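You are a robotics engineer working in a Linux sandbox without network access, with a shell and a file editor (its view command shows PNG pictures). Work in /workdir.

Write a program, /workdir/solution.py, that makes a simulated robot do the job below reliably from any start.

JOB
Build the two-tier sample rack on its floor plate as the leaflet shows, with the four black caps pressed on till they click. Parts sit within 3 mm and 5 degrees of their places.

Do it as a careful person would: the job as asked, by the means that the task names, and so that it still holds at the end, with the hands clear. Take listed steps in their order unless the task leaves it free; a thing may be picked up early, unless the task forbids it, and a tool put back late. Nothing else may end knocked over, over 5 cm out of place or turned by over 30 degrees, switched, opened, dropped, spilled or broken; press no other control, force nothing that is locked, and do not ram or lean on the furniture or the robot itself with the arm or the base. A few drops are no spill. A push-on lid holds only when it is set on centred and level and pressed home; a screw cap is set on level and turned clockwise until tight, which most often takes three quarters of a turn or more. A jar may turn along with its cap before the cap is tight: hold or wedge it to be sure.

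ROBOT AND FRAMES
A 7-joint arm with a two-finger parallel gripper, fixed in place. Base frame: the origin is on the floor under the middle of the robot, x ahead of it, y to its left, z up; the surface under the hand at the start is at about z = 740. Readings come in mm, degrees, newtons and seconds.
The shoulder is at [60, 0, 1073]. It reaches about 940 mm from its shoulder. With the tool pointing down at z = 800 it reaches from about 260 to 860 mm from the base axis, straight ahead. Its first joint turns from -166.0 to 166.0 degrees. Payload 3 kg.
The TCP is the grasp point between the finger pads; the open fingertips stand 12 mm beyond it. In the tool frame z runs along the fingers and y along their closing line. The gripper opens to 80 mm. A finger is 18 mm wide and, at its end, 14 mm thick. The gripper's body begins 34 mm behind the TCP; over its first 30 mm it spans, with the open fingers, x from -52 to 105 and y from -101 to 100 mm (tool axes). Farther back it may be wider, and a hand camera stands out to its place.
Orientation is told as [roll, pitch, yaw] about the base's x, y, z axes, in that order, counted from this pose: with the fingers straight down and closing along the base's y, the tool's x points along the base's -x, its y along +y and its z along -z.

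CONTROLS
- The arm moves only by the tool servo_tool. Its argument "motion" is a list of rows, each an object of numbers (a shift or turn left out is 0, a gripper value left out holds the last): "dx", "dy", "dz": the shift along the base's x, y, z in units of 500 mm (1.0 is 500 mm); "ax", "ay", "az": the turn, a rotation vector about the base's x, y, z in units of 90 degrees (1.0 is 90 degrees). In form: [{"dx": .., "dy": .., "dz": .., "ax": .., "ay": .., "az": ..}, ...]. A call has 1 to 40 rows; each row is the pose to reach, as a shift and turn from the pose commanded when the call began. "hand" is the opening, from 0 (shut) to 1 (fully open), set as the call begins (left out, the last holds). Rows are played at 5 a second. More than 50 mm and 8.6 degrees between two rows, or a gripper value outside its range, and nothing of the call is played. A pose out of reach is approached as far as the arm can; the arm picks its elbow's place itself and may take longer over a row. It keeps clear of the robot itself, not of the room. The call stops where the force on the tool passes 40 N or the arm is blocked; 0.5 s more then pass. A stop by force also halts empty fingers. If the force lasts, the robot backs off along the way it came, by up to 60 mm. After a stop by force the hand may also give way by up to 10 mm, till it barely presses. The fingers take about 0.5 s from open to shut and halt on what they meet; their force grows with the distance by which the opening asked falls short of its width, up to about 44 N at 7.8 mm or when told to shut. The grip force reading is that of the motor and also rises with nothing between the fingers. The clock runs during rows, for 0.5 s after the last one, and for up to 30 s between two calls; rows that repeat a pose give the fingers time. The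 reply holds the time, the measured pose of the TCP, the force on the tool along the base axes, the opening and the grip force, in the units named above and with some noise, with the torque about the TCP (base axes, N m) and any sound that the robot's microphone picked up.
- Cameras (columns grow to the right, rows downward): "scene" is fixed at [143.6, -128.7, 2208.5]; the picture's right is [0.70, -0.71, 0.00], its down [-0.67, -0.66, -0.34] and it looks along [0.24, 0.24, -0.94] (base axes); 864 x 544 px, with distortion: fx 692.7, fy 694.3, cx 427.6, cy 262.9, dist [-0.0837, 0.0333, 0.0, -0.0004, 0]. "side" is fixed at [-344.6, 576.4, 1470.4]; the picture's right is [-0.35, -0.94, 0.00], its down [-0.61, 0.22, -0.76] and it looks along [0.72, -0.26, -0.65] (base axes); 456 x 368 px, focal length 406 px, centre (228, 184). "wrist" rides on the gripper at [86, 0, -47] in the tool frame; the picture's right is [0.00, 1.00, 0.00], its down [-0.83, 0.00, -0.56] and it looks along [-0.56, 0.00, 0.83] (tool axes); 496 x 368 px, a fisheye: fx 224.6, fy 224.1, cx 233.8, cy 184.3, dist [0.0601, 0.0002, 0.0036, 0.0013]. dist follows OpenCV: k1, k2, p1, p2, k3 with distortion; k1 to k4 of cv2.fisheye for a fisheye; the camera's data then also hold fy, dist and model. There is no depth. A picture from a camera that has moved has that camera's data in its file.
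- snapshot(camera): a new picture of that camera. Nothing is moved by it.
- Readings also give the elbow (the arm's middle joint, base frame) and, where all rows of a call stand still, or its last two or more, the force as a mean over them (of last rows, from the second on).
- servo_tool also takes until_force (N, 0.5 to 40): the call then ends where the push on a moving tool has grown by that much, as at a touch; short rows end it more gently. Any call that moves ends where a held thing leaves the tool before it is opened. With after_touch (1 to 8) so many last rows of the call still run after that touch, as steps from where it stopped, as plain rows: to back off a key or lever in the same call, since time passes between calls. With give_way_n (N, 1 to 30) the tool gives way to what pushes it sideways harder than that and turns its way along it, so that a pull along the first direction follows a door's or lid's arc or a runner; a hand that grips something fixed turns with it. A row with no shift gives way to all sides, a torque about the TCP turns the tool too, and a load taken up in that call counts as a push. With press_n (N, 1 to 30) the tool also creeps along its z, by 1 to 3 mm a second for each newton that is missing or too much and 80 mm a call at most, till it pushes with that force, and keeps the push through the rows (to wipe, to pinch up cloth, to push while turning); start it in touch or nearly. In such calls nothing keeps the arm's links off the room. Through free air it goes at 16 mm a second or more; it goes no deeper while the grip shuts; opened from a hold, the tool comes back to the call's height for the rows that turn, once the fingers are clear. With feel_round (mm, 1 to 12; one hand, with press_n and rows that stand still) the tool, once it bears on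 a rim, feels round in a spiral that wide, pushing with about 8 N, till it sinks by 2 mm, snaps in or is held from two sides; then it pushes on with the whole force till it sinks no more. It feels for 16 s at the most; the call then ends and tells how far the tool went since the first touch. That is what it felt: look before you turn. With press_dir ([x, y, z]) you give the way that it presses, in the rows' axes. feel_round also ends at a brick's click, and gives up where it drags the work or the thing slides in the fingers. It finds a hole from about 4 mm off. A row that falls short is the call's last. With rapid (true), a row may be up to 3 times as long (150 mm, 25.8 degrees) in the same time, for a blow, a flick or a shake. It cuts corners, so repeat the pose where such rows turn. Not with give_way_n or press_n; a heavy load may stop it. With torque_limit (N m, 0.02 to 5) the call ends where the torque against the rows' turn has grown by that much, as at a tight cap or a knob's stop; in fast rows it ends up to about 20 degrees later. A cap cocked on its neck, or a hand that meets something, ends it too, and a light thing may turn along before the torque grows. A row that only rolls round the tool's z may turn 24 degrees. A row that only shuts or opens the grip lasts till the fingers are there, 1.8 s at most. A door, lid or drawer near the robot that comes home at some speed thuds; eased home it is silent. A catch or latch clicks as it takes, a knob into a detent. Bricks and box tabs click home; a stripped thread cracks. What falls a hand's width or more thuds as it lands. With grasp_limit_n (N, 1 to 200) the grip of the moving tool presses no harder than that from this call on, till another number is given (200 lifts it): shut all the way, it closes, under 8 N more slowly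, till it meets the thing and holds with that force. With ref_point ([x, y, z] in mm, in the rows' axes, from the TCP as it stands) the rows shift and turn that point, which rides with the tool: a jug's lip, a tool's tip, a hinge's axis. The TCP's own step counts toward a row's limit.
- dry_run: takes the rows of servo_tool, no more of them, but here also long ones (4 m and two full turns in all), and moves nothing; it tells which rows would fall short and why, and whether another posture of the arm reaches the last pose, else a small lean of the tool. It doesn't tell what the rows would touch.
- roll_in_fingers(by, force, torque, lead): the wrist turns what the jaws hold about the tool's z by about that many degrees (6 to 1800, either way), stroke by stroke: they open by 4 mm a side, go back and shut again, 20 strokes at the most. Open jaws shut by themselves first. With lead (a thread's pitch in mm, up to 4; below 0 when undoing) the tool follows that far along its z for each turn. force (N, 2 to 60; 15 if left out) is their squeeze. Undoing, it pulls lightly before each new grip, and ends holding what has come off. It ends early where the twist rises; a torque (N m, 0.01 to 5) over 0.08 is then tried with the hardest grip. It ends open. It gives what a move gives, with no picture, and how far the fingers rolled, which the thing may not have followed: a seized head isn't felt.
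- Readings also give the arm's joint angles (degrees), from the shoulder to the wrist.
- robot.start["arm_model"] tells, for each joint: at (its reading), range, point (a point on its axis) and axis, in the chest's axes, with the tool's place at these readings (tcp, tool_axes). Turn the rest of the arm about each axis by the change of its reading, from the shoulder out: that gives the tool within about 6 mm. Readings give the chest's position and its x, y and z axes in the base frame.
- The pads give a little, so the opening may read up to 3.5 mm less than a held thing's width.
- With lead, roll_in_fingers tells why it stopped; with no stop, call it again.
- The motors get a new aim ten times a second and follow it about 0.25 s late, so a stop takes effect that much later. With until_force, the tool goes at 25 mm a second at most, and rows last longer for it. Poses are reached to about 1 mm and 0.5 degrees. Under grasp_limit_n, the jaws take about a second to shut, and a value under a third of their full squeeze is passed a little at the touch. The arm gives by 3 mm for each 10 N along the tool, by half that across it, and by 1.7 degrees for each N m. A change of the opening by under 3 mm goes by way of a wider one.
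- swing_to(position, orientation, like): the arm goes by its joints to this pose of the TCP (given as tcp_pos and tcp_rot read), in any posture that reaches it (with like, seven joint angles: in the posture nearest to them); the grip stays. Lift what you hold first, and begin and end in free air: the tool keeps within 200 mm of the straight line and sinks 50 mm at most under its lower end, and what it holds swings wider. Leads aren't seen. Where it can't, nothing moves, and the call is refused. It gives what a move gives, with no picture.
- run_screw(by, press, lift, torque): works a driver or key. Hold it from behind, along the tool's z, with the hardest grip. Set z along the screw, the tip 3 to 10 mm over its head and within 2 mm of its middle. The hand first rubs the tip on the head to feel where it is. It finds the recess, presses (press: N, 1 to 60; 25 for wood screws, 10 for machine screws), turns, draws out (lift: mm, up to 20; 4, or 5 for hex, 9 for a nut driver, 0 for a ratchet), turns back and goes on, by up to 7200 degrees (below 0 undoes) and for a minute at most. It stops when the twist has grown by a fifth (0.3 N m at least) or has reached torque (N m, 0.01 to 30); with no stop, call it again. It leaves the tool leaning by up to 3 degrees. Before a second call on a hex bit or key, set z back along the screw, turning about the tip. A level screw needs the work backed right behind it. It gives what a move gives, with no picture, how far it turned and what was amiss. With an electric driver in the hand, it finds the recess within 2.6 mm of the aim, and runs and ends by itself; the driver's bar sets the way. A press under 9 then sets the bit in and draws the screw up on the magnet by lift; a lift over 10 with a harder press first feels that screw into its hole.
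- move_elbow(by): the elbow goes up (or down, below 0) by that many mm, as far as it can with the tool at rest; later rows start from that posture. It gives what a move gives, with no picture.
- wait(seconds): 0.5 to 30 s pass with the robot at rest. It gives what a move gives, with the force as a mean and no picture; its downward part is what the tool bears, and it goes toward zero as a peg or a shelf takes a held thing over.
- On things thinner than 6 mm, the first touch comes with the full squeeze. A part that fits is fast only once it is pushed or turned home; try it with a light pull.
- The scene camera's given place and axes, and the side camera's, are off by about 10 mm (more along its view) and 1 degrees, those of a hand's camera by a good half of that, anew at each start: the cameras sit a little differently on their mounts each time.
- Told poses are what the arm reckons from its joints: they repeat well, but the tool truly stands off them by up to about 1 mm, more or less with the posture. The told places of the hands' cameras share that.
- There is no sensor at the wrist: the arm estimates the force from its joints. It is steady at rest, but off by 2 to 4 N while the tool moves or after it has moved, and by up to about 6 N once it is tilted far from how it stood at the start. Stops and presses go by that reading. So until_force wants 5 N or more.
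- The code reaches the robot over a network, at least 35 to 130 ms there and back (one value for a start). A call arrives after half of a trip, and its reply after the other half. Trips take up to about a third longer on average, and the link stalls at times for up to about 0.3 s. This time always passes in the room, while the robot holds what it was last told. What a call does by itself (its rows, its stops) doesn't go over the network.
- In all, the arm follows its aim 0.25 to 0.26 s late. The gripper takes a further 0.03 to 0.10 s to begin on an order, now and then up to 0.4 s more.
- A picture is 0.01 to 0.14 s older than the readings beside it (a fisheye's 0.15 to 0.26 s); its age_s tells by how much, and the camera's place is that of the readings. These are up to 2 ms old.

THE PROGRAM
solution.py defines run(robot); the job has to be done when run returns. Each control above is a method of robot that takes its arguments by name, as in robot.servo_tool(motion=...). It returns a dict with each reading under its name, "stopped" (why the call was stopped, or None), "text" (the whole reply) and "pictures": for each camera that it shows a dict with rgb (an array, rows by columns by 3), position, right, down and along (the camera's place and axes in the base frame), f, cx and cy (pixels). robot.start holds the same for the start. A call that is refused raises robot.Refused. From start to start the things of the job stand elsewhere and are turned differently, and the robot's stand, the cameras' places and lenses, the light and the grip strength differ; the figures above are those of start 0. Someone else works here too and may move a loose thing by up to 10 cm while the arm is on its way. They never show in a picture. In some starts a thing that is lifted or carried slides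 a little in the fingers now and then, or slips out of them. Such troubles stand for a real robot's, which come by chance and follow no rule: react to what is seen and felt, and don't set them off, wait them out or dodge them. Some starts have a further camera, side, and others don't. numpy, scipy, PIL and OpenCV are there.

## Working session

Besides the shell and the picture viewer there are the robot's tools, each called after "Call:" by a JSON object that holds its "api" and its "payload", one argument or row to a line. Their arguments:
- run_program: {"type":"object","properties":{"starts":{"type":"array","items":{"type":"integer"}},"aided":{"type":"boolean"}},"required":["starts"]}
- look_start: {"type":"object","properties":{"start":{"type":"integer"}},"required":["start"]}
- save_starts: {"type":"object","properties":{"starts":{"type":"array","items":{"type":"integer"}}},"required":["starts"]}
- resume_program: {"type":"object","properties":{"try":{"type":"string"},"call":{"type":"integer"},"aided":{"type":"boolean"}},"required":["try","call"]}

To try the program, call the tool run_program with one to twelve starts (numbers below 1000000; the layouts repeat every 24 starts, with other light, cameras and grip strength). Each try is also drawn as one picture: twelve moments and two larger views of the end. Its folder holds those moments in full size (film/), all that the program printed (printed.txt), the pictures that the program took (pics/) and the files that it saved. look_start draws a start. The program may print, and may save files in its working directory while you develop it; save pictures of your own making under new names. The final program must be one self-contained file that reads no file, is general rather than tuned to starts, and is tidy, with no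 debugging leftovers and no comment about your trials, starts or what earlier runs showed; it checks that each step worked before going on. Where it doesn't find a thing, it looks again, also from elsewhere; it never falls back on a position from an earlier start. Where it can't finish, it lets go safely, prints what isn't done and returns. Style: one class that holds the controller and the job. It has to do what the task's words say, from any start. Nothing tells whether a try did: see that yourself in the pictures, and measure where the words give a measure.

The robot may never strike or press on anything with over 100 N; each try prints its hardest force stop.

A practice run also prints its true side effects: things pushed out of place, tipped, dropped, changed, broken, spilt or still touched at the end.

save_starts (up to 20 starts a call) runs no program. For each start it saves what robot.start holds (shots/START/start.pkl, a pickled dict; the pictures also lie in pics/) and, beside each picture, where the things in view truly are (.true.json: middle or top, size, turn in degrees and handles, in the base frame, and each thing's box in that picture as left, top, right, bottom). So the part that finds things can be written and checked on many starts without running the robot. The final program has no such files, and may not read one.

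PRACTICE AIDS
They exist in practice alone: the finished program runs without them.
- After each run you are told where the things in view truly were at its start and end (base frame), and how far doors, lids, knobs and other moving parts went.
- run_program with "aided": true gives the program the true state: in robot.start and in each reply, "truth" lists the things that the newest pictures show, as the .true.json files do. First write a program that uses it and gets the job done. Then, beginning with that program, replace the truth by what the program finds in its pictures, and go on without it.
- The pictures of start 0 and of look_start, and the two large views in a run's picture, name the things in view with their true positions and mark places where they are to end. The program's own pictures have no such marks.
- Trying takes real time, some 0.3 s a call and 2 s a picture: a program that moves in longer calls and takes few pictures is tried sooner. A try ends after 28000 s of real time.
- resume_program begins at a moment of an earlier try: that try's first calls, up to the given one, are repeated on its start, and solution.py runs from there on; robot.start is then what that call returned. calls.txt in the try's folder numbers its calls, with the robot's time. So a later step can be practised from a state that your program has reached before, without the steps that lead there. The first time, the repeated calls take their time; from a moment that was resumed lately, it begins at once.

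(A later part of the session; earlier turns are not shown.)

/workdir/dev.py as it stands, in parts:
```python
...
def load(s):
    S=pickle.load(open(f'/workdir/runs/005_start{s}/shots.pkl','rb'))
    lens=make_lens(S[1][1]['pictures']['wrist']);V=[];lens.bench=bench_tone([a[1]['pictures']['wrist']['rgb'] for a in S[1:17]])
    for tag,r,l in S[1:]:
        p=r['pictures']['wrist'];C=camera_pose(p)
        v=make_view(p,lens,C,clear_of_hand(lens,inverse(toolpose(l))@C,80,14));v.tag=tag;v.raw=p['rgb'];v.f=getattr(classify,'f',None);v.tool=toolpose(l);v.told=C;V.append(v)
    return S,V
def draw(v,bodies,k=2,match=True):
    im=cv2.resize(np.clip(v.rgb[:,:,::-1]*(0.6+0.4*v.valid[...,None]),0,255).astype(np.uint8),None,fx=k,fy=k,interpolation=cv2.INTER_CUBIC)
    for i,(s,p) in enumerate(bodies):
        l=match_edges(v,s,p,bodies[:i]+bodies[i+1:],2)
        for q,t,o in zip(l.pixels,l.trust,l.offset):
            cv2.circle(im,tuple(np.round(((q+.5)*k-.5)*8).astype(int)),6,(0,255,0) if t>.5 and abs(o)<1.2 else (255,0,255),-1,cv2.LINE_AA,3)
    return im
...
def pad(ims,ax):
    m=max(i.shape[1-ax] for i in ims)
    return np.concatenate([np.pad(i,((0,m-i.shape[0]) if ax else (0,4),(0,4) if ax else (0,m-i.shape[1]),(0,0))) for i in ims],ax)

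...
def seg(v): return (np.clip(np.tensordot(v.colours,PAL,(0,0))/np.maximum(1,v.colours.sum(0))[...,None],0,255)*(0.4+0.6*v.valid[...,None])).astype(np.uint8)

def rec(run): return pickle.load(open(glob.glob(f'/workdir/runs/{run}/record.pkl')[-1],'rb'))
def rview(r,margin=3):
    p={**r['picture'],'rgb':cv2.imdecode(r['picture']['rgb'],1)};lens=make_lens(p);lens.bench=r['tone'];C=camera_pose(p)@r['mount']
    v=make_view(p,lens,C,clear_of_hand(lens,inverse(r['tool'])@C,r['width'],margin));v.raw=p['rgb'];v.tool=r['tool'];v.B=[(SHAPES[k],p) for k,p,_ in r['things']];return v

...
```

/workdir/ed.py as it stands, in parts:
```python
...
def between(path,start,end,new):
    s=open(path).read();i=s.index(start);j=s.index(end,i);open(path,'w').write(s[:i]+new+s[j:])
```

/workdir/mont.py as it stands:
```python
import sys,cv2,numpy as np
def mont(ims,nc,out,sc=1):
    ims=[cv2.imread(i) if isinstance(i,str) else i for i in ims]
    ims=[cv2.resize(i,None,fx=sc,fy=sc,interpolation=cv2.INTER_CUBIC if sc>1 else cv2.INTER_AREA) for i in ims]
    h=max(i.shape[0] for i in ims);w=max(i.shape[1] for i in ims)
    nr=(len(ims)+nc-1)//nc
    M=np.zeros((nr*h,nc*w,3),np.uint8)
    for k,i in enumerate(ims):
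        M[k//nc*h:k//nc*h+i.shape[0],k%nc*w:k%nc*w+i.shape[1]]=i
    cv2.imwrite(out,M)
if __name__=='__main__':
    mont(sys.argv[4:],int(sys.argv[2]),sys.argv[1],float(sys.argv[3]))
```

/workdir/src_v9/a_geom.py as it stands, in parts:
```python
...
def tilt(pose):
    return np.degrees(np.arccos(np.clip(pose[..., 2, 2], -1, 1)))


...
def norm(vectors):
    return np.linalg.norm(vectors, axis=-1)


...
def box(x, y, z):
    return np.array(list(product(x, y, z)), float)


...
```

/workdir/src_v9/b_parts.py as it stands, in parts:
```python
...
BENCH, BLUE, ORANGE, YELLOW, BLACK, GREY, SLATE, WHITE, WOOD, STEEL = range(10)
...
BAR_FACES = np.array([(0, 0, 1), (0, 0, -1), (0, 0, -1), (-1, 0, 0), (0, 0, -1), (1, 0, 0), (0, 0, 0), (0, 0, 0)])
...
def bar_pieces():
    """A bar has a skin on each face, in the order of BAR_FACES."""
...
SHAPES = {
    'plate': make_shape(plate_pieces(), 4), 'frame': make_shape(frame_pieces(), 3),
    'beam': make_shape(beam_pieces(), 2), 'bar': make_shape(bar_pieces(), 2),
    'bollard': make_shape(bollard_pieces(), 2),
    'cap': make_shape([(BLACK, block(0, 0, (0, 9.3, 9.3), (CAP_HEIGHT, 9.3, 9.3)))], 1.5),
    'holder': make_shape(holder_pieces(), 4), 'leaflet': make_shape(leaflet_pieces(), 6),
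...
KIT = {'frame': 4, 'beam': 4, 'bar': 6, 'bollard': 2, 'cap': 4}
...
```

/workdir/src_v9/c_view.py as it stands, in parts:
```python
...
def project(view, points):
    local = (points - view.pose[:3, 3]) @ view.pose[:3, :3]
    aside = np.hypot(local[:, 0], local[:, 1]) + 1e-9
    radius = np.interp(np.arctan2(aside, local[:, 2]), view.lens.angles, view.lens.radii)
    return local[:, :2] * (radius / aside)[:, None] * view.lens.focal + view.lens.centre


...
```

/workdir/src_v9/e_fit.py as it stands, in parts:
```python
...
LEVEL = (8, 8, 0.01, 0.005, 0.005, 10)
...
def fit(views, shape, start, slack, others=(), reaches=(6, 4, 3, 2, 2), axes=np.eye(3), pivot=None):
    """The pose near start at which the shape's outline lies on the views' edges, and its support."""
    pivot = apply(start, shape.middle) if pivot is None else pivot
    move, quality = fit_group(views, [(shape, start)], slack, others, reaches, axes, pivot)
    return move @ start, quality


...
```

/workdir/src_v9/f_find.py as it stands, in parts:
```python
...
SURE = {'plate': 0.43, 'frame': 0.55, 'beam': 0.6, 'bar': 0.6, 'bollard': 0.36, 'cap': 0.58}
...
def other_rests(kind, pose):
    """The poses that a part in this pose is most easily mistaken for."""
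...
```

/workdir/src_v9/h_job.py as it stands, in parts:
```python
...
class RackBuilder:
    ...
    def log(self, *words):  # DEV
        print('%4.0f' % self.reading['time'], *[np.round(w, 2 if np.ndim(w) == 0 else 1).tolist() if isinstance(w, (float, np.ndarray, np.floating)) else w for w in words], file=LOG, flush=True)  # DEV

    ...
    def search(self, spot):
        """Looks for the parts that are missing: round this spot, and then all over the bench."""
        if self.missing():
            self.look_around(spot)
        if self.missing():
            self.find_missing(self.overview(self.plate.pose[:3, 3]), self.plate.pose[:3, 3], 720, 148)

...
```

View /workdir/v/a.png

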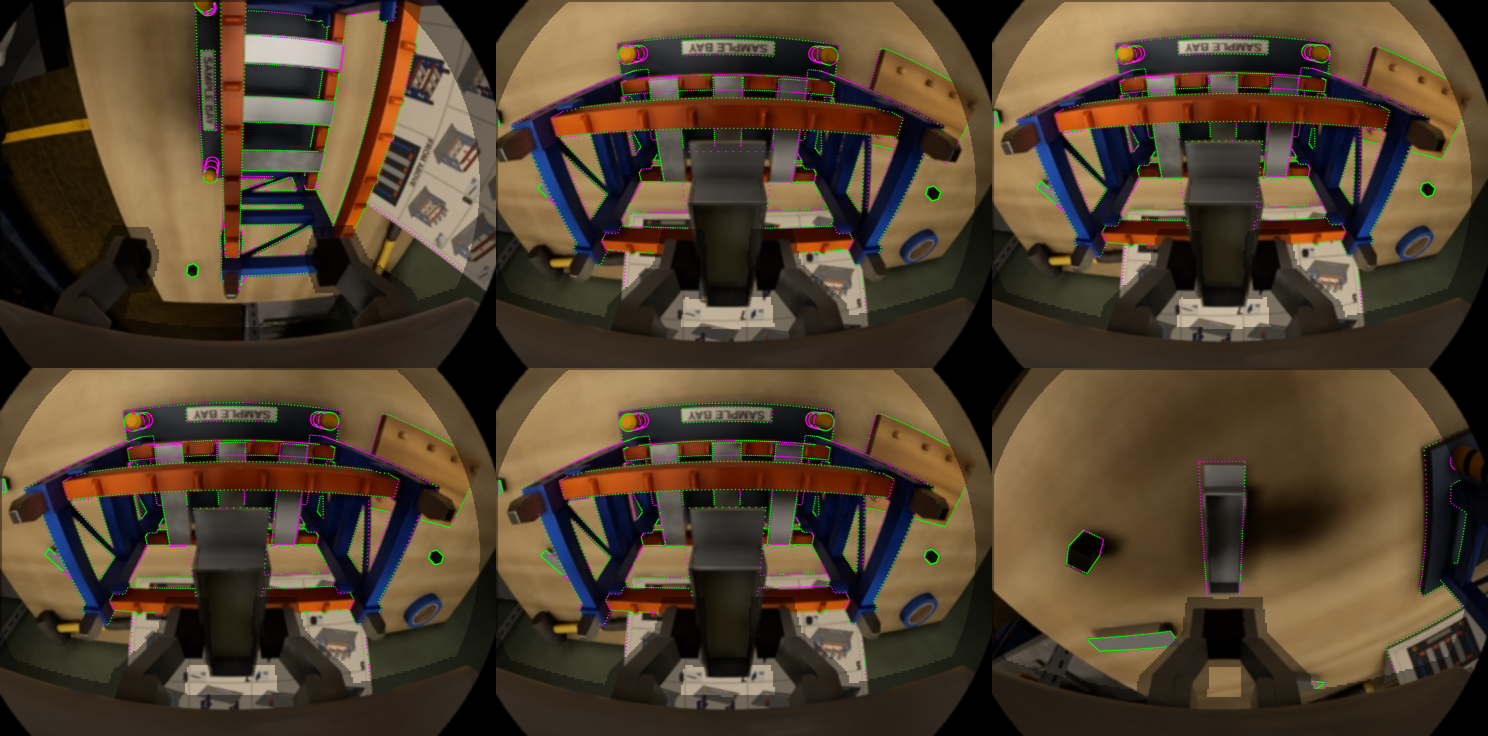

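```bash
cd /workdir && cat src/e_fit.py; cat > t42.py <<'E'
from dev import *
R=rec('040_start1018');ims=[]
for i in (259,266,267,268,269,270,271,272):
    v=rview(R[i]);c=(590,358,748) if i==259 else (400,-498,748)
    px=project(v,np.array([c],float))[0].astype(int);r=75 if i in(259,266,272) else 55
    im=np.pad(v.raw,((99,99),(99,99),(0,0)))[px[1]-r+99:px[1]+r+99,px[0]-r+99:px[0]+r+99,::-1]
    ims.append(cv2.resize((255*(im/255)**.6).astype(np.uint8),(380,380),interpolation=cv2.INTER_CUBIC))
mont(ims,4,'v/a.png',1)
E
python3 t42.py
```

```text
# ---------------------------------------------------------------- fitting shapes to pictures

LEVEL = (8, 8, 0.01, 0.005, 0.005, 10)


def outline(view, shape, pose, others):
    """The points where the shape's coloured pieces end in this view, unless something hides them."""
    eye, axes, colours = view.pose[:3, 3], pose[:3, :3], paint(shape, pose)[shape.piece]
    sight = shape.points - apply(inverse(pose), eye)
    facing = [dot(face, sight) for face in shape.faces]
    index = np.flatnonzero((facing[0] * facing[1] < 0) & (colours != STEEL))
    index = index[sample(view.valid, project(view, apply(pose, shape.points[index]))) > 0.99]
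    points, along = apply(pose, shape.points[index]), shape.along[index] @ axes.T
    outward = unit(np.cross(along, points - eye))
    outward *= np.sign(dot(outward @ axes, shape.faces[0][index] + shape.faces[1][index]))[:, None]
    colours, depth = colours[index], norm(points - eye)
    pixel = (depth / view.lens.focal[0])[:, None]
    rays = np.vstack([unit(points + outward * pixel * step - eye) for step in (0.15, 2.5)])
    met, met_colour = (a.reshape(2, -1) for a in cast_all([(shape, pose)] + others, eye, rays))
    alike = (met_colour == colours) | (met_colour == WHITE) & (colours == GREY)
    keep = (met > depth - 4).all(0) & ~alike.any(0)
    points, along, outward = points[keep], along[keep], outward[keep]
    pixels = project(view, points)
    tangents = (project(view, points + 0.1 * along) - pixels) * 10
    normals = unit(tangents[:, ::-1] * (1, -1))
    scale = dot(project(view, points + 0.1 * outward) - pixels, normals) * 10
    return SimpleNamespace(points=points, pixels=pixels, normals=normals * np.sign(scale)[:, None],
                           gain=outward * abs(scale)[:, None], colours=colours[keep],
                           share=np.minimum(norm(tangents), 1.5))


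def match_edges(view, shape, pose, others, reach):
    """The outline, with the offset (pixels) to the picture's best edge for each point and the trust in it."""
    line = outline(view, shape, pose, others)
    steps = np.arange(-reach - 2, reach + 2.1, 0.5)
    grid = line.pixels[:, None] + line.normals[:, None] * steps[:, None]
    sideways = line.normals[:, None, ::-1] * (1, -1)
    rgb = sum(sample(view.rgb, grid + sideways * k) for k in (-1, 0, 1)) / 3
    own = np.zeros(grid.shape[:2])
    for colour in set(line.colours):
        own[line.colours == colour] = sample(view.colours[colour], grid[line.colours == colour])
    slope = norm(rgb[:, 4:-2] - rgb[:, 2:-4])
    before, peak, after = slope[:, :-2], slope[:, 1:-1], slope[:, 2:]
    trust = ramp(own[:, :-8] - 0.8 * own[:, 8:], 0.05, 0.5) * ramp(peak, 2, 8) * (peak >= before) * (peak > after)
    trust *= sample(view.valid, grid[:, 4:-4])
    best = np.arange(len(grid)), (trust * np.sqrt(peak) * np.exp(-0.7 * (steps[4:-4] / reach) ** 2)).argmax(1)
    fraction = (before[best] - after[best]) / np.minimum(before[best] - 2 * peak[best] + after[best], -1e-6) / 2
    line.offset, line.trust = steps[4:-4][best[1]] + 0.5 * np.clip(fraction, -1, 1), trust[best]
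    return line


def edge_rows(line, pivot, axes):
    """How each offset changes with a shift along and a turn about these axes through the pivot."""
    return np.hstack([line.gain @ axes, np.radians(np.cross(line.points - pivot, line.gain) @ axes)])


def solve_edges(rows, lines, reach, drift, slack):
    """The step that best cancels the offsets, ignoring stray edges and keeping drift + step within its slack."""
    offsets = np.concatenate([line.offset for line in lines])
    trust = np.concatenate([line.trust * line.share for line in lines])
    step, stiffness = np.zeros(rows.shape[1]), 1 / np.square(slack)
    for width in (0.8, 0.4, 0.25, 0.25):
        weighted = rows.T * trust / (1 + ((offsets - rows @ step) / (width * reach)) ** 2) ** 2
        step = np.linalg.solve(weighted @ rows + np.diag(stiffness), weighted @ offsets - stiffness * drift)
    return step


def support(lines):
    """The share of the outlines that lies on edges of the pictures; the worst direction counts extra."""
    share = np.concatenate([line.share for line in lines])
    found = share * np.concatenate([line.trust * ramp(abs(line.offset), 1.8, 0.8) for line in lines])
    overall = found.sum() / (share.sum() + 4)
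    facing = (unit(np.vstack([line.gain[:, :2] for line in lines])) @ rod(0, 0, (0, 1), sides=12)[:6, :2].T) ** 4
    return 0.7 * overall + 0.3 * ((found @ facing + 3 * overall) / (share @ facing + 3)).min()


def fit_group(views, bodies, slack, others, reaches, axes, pivot):
    """The common move that puts the bodies' outlines on the views' edges, and their support then.

    slack tells how far they may be expected to shift along and turn about the axes.
    """
    def match_all(move, reach):
        moved = [(shape, move @ pose) for shape, pose in bodies]
        return [match_edges(view, *body, moved[:number] + moved[number + 1:] + list(others), reach)
                for view in views for number, body in enumerate(moved)]

    move, drift = np.eye(4), np.zeros(6)
    for reach in reaches:
        lines = match_all(move, reach)
        rows = np.vstack([edge_rows(line, pivot + axes @ drift[:3], axes) for line in lines])
        drift += solve_edges(rows, lines, reach, drift, slack)
        move = nudge(np.eye(4), np.r_[axes @ drift[:3], axes @ drift[3:]], pivot)
    return move, support(match_all(move, 2))


def fit(views, shape, start, slack, others=(), reaches=(6, 4, 3, 2, 2), axes=np.eye(3), pivot=None):
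    """The pose near start at which the shape's outline lies on the views' edges, and its support."""
    pivot = apply(start, shape.middle) if pivot is None else pivot
    move, quality = fit_group(views, [(shape, start)], slack, others, reaches, axes, pivot)
    return move @ start, quality


def fit_mount(views, plate):
    """Fits the camera's error on its mount along with the plate's pose, corrects the views, and gives both."""
    slack = np.array([8, 8, 8, 1, 1, 1, 30, 30, 0.05, 0.01, 0.01, 5])
    drift, mount = np.zeros(12), np.eye(4)
    for reach in (14, 10, 6, 4, 3, 2, 2, 2):
        lines = [match_edges(view, SHAPES['plate'], plate, [], reach) for view in views]
        rows = np.block([[-edge_rows(line, view.pose[:3, 3], view.pose[:3, :3]),
                          edge_rows(line, plate[:3, 3], np.eye(3))] for view, line in zip(views, lines)])
        step = solve_edges(rows, lines, reach, drift, slack)
        change = shift(*step[:3]) @ turn(*step[3:6])
        drift, mount, plate = drift + step, mount @ change, nudge(plate, step[6:], plate[:3, 3])
        for view in views:
            view.pose = view.pose @ change
    return mount, plate
```

View /workdir/v/a.png

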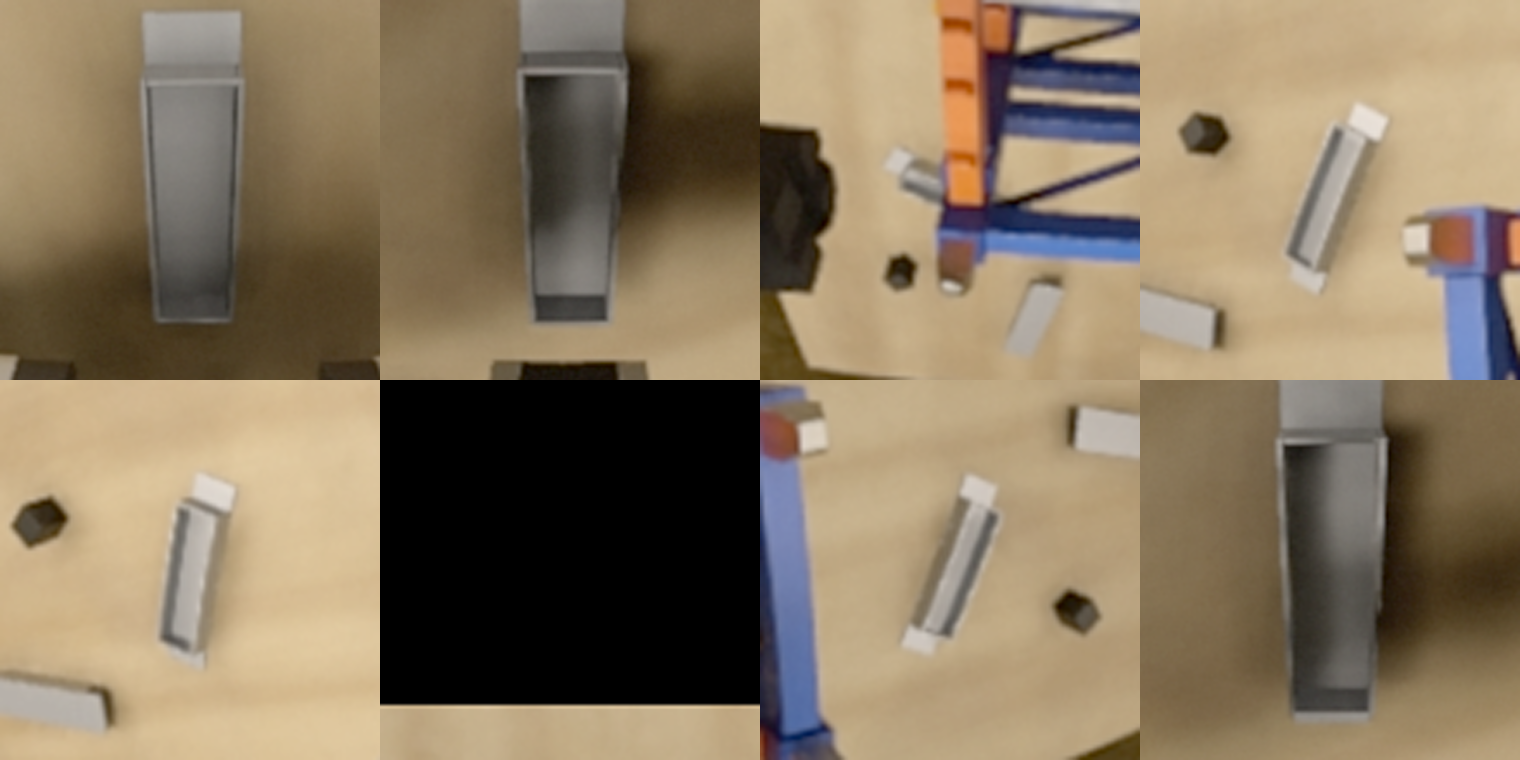

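```bash
cd /workdir && cat > t43.py <<'E'
from dev import *
out=[]
for d in sorted(glob.glob('runs/0'+sys.argv[1]+'*')):
    run=d[5:]
    try: R=rec(run)
    except Exception: continue
    for l in open(d+'/log.txt'):
        m=re.search(r'#(\d+) +(\d+) refit (\w+) None \[([^\]]*)\] by \S+ q (\S+)',l)
        if not m or float(m[5])>0.86 or float(m[5])<0.85*SURE[m[3]]: continue
        r=R[int(m[1])];v=rview(r,5);k=m[3];pos=np.array(eval(m[4]))
        n=min((n for n,t in enumerate(r['things']) if t[0]==k),key=lambda n:norm(r['things'][n][1][:3,3]-pos))
        B=v.B[:n]+v.B[n+1:];F=lambda p:fit([v],SHAPES[k],p,LEVEL,B,(12,8,5,3,2))
        pose,q=F(r['things'][n][1]);o=max((F(p) for p in other_rests(k,pose)),key=lambda x:x[1])
        out.append((k,round(o[1]-q,2),round(q,2),round(tilt(pose)),round(tilt(o[0])),run,m[1]))
for k in KIT:
    o=sorted((x for x in out if x[0]==k),key=lambda x:-x[1]);print(k,len(o))
    for x in o[:6]: print('   ',*x[1:])
E
(timeout 560 python3 t43.py '3[467]' > o1.txt 2>&1 &) ; timeout 560 python3 t43.py '[34][08]' > o2.txt 2>&1; sleep 20; paste o1.txt o2.txt
```

```text
frame 87	frame 148
    -0.13 0.76 101 79 034_start59 21	    -0.04 0.54 90 90 040_start1018 217
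    -0.18 0.83 78 102 034_start59 52	    -0.06 0.52 90 90 030_start2 49
    -0.2 0.82 79 101 036_start1001 73	    -0.07 0.58 90 90 038_start1011 46
    -0.22 0.56 0 180 034_start59 90	    -0.08 0.65 114 114 038_start1015 63
    -0.22 0.56 0 180 037_start1005 57	    -0.09 0.62 93 87 040_start1017 87
    -0.24 0.68 0 180 036_start1004 44	    -0.12 0.69 94 86 030_start0 87
beam 8	beam 25
    0.06 0.82 0 180 037_start1006 94	    0.08 0.84 0 180 040_start1018 232
    0.02 0.86 90 90 034_start59 109	    0.04 0.84 0 0 040_start1019 136
    0.01 0.73 0 0 036_start1004 53	    0.03 0.81 90 90 030_start2 112
    0.01 0.82 0 180 037_start1005 37	    0.02 0.77 0 0 038_start1011 147
    0.0 0.79 0 0 036_start1003 70	    0.02 0.84 0 180 040_start1019 158
    0.0 0.84 0 0 036_start1004 77	    0.02 0.84 0 180 040_start1019 159
bar 9	bar 27
    -0.02 0.54 0 90 036_start1001 48	    0.08 0.57 180 0 030_start6 62
    -0.06 0.72 180 0 037_start1006 48	    0.08 0.54 0 180 040_start1018 266
    -0.07 0.75 180 0 034_start62 101	    0.05 0.64 180 0 030_start2 131
    -0.3 0.77 0 90 034_start62 62	    0.04 0.58 0 180 040_start1018 259
    -0.3 0.78 0 90 036_start1001 64	    0.01 0.58 0 180 040_start1018 272
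    -0.34 0.84 0 90 036_start1002 64	    0.01 0.67 180 0 040_start1021 93
bollard 37	bollard 87
    0.01 0.47 0 180 036_start1004 19	    0.16 0.4 0 180 030_start0 37
    -0.01 0.48 0 180 036_start1002 25	    0.12 0.39 0 180 030_start0 36
    -0.02 0.44 0 180 034_start59 46	    0.08 0.43 90 90 030_start0 34
    -0.06 0.52 0 180 034_start59 40	    0.06 0.37 90 90 030_start3 32
    -0.06 0.57 0 180 034_start62 25	    0.04 0.49 90 90 038_start1014 30
    -0.07 0.56 0 180 034_start58 34	    0.02 0.45 90 90 038_start1014 55
cap 31	cap 29
    0.01 0.83 0 180 037_start1005 30	    0.03 0.81 0 90 038_start1013 41
    0.0 0.84 0 180 034_start58 49	    0.02 0.81 0 180 030_start1 379
    0.0 0.8 0 180 034_start58 106	    -0.0 0.77 0 180 030_start1 287
    0.0 0.81 0 180 034_start58 115	    0.0 0.86 0 180 030_start2 37
    0.0 0.76 0 180 034_start59 135	    -0.0 0.86 0 180 030_start2 39
    -0.0 0.74 0 180 034_start59 138	    0.0 0.83 0 180 030_start2 169
```

```bash
cd /workdir && cat > t44.py <<'E'
# collects close views of loose bars
from dev import *
out=[]
for d in sorted(glob.glob('runs/03[0-8]*')+glob.glob('runs/040*')):
    run=d[5:]
    try: R=rec(run)
    except Exception: continue
    n0=0
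    for l in open(d+'/log.txt'):
        m=re.search(r'#(\d+) +(\d+) refit (bar) None \[([^\]]*)\] by \S+ q (\S+)',l)
        if not m or float(m[5])<0.5: continue
        r=R[int(m[1])];pos=np.array(eval(m[4]))
        n=min((n for n,t in enumerate(r['things']) if t[0]=='bar'),key=lambda n:norm(r['things'][n][1][:3,3]-pos))
        n0+=1
        if float(m[5])>0.9 and tilt(r['things'][n][1])<5 and n0%4: continue
        out.append((run,int(m[1]),n,r))
pickle.dump(out,open('bars.pkl','wb'));print(len(out))
E
python3 t44.py; cat > t45.py <<'E'
from dev import *
D=pickle.load(open('bars.pkl','rb'));ims=[]
for run,i,n,r in D:
    p=r['things'][n][1];wrong=run=='040_start1018' and i in(259,266,272)
    if tilt(p)>150 or wrong:
        v=rview(r,5);B=v.B[:n]+v.B[n+1:];F=lambda p:fit([v],SHAPES['bar'],p,LEVEL,B,(12,8,5,3,2))
        if wrong: p=other_rests('bar',F(p)[0])[1]
        p,q=F(p);print(run,i,round(q,2),round(F(other_rests('bar',p)[1])[1],2))
        im=draw(v,[(SHAPES['bar'],p)]);ims.append(im[120:520,360:580]);ims.append(cv2.resize(seg(v),None,fx=2,fy=2)[120:520,380:560])
mont([np.hstack(ims[i:i+2]) for i in range(0,len(ims),2)],4,'v/a.png',.95)
E
python3 t45.py
```

```text
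163
030_start0 135 0.54 0.4
030_start2 125 0.62 0.41
030_start2 131 0.64 0.69
030_start2 137 0.51 0.49
030_start2 153 0.67 0.67
030_start3 85 0.6 0.35
030_start6 62 0.57 0.65
030_start6 69 0.7 0.68
034_start62 101 0.75 0.67
037_start1006 48 0.72 0.66
038_start1011 91 0.63 0.43
040_start1018 177 0.69 0.43
040_start1018 259 0.63 0.58
040_start1018 266 0.62 0.54
040_start1018 272 0.59 0.58
040_start1021 93 0.67 0.67
```

View /workdir/v/a.png

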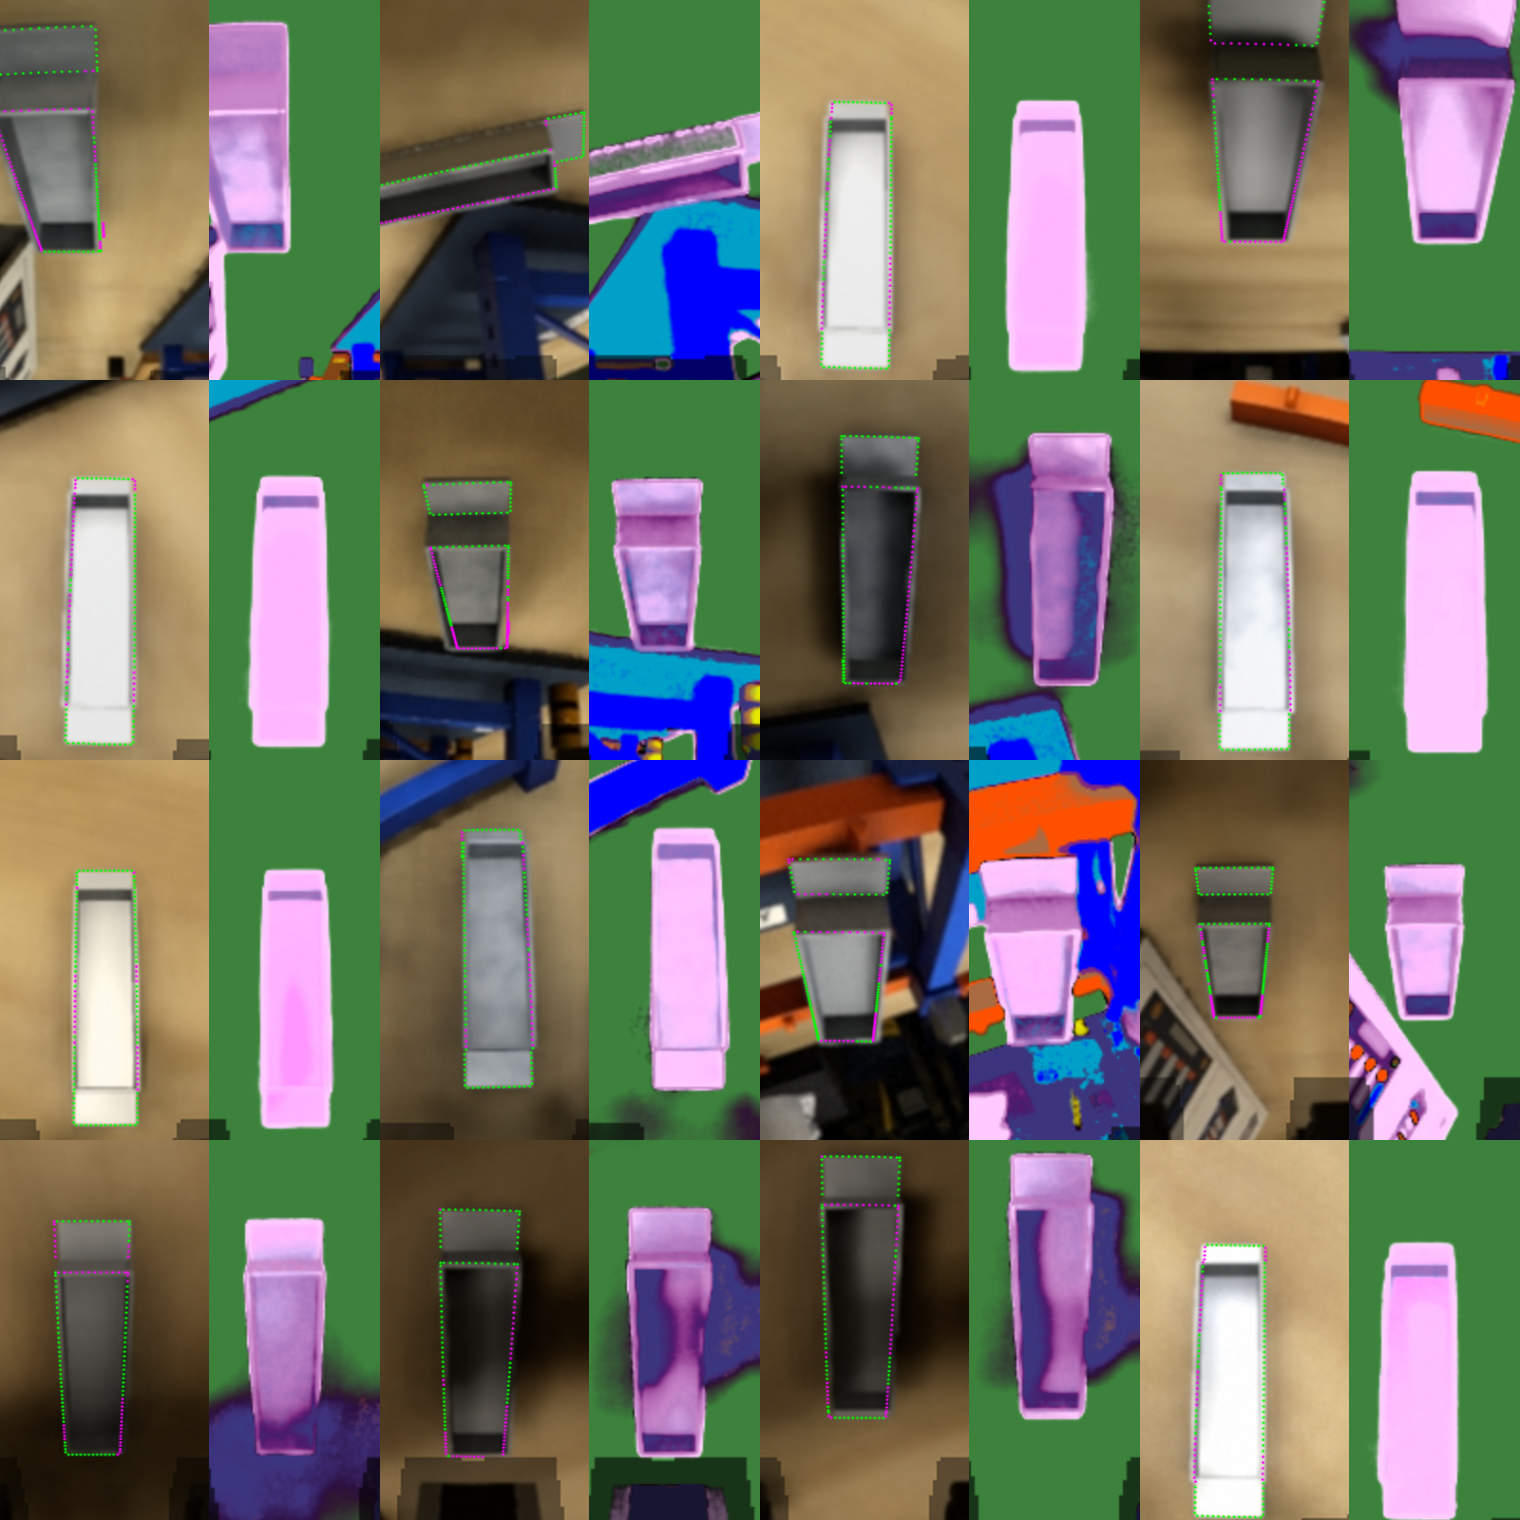

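```bash
cd /workdir && for d in runs/03* runs/040*; do [ -f $d/log.txt ] && sed -E 's/#[0-9]+ +//g' $d/log.txt | grep -A3 "PICK bar" | grep -E "PICK bar|width" | awk '/PICK/{o=$(NF-2);t=$5} /width/{print o, (t>150?"down":t>45?"side":"up"), $3}'; done | awk '{k=$1" "$2; n[k]++; s[k]+=$3; if(!(k in mx)||$3>mx[k])mx[k]=$3} END{for(k in n) print k, n[k], s[k]/n[k], mx[k]}'
python3 - <<'E'
from ed import *
b='src/b_parts.py'
between(b,"BAR_FACES =","\n\n\ndef spigot","BAR_FACES = np.array([(0, 0, 1), (-1, 0, 0), (1, 0, 0)] + [(0, 0, -1)] * 5 + [(0, 0, 0)] * 2)")
between(b,"def bar_pieces","def bollard_pieces",'''def bar_pieces():
    """A bar has a skin on each face, in the order of BAR_FACES. Its end walls count as part of its underside."""
    skins = [box((-13, 13), (-56, 56), (15.8, 16))]
    skins += [box((12.5 * side, 13 * side), (-42, 42), (0.2, 15.8)) for side in (-1, 1)]
    skins += [box((-13, 13), (-42, 42), (0, 0.2))]
    for side in (-1, 1):
        skins += [box((-13, 13), (42 * side, 56 * side), (13.3, 13.5)),
                  box((-13, 13), (41.8 * side, 42.1 * side), (0.1, 13.4))]
    return [(GREY, skin) for skin in skins] + [(STEEL, box((-12.4, 12.4), (-55.9, 55.9), (13.5, 15.8))),
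                                               (STEEL, box((-12.5, 12.5), (-41.9, 41.9), (0.2, 13.5)))]


''')
E
cat > t46.py <<'E'
from dev import *
D=pickle.load(open('bars.pkl','rb'));out=[]
for run,i,n,r in D:
    p=r['things'][n][1];wrong=run=='040_start1018' and i in(259,266,272)
    v=rview(r,5);B=v.B[:n]+v.B[n+1:];F=lambda p:fit([v],SHAPES['bar'],p,LEVEL,B,(12,8,5,3,2))
    if wrong: p=other_rests('bar',F(p)[0])[1]
    p,q=F(p);out.append((int(round(tilt(p)/90)*90),round(q,2),[round(F(o)[1],2) for o in other_rests('bar',p)],run,i))
for t in (180,90,0):
    o=sorted((x for x in out if x[0]==t),key=lambda x:x[1]-max(x[2]));print(t,len(o),np.mean([x[1] for x in o]))
    for x in o[:16 if t else 8]: print('   ',x[1],*x[2],*x[3:])
E
python3 t46.py
```

```text
44 up 392 25.4474 25.9
44 down 2 25.7 26.0
34 down 2 25.55 25.6
42 down 8 25.5625 25.7
26 side 1 15.8 15.8
34 side 4 15.75 15.8
36 up 26 25.7269 26.9
180 16 0.7999999999999999
    0.53 0.29 0.49 0.29 030_start2 137
    0.53 0.37 0.41 0.37 038_start1011 91
    0.69 0.21 0.54 0.21 040_start1018 266
    0.81 0.19 0.65 0.19 030_start6 62
    0.56 0.34 0.35 0.34 030_start3 85
    0.83 0.21 0.58 0.21 040_start1018 259
    0.83 0.41 0.58 0.4 040_start1018 272
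    0.94 0.48 0.67 0.48 030_start2 153
    0.94 0.48 0.67 0.48 034_start62 101
    0.93 0.46 0.66 0.46 037_start1006 48
    0.96 0.5 0.68 0.5 030_start6 69
    0.97 0.48 0.69 0.48 030_start2 131
    0.97 0.47 0.67 0.47 040_start1021 93
    0.72 0.34 0.42 0.34 040_start1018 177
    0.72 0.3 0.41 0.3 030_start2 125
    0.87 0.17 0.38 0.12 030_start0 135
90 5 0.812
    0.9 0.31 0.91 0.25 040_start1020 135
    0.75 0.31 0.76 0.27 040_start1021 109
    0.93 0.18 0.93 0.32 030_start3 72
    0.73 0.24 0.73 0.26 030_start3 161
    0.75 0.44 0.75 0.19 040_start1020 147
0 142 0.9234507042253522
    0.54 0.52 0.43 0.51 036_start1001 48
    0.76 0.34 0.68 0.33 040_start1018 87
    0.74 0.3 0.65 0.3 040_start1018 187
    0.98 0.48 0.85 0.48 031_start12 43
    0.85 0.37 0.71 0.37 031_start16 377
    0.77 0.12 0.63 0.12 040_start1018 208
    0.8 0.23 0.64 0.23 030_start3 143
    0.98 0.33 0.82 0.32 040_start1018 79
```

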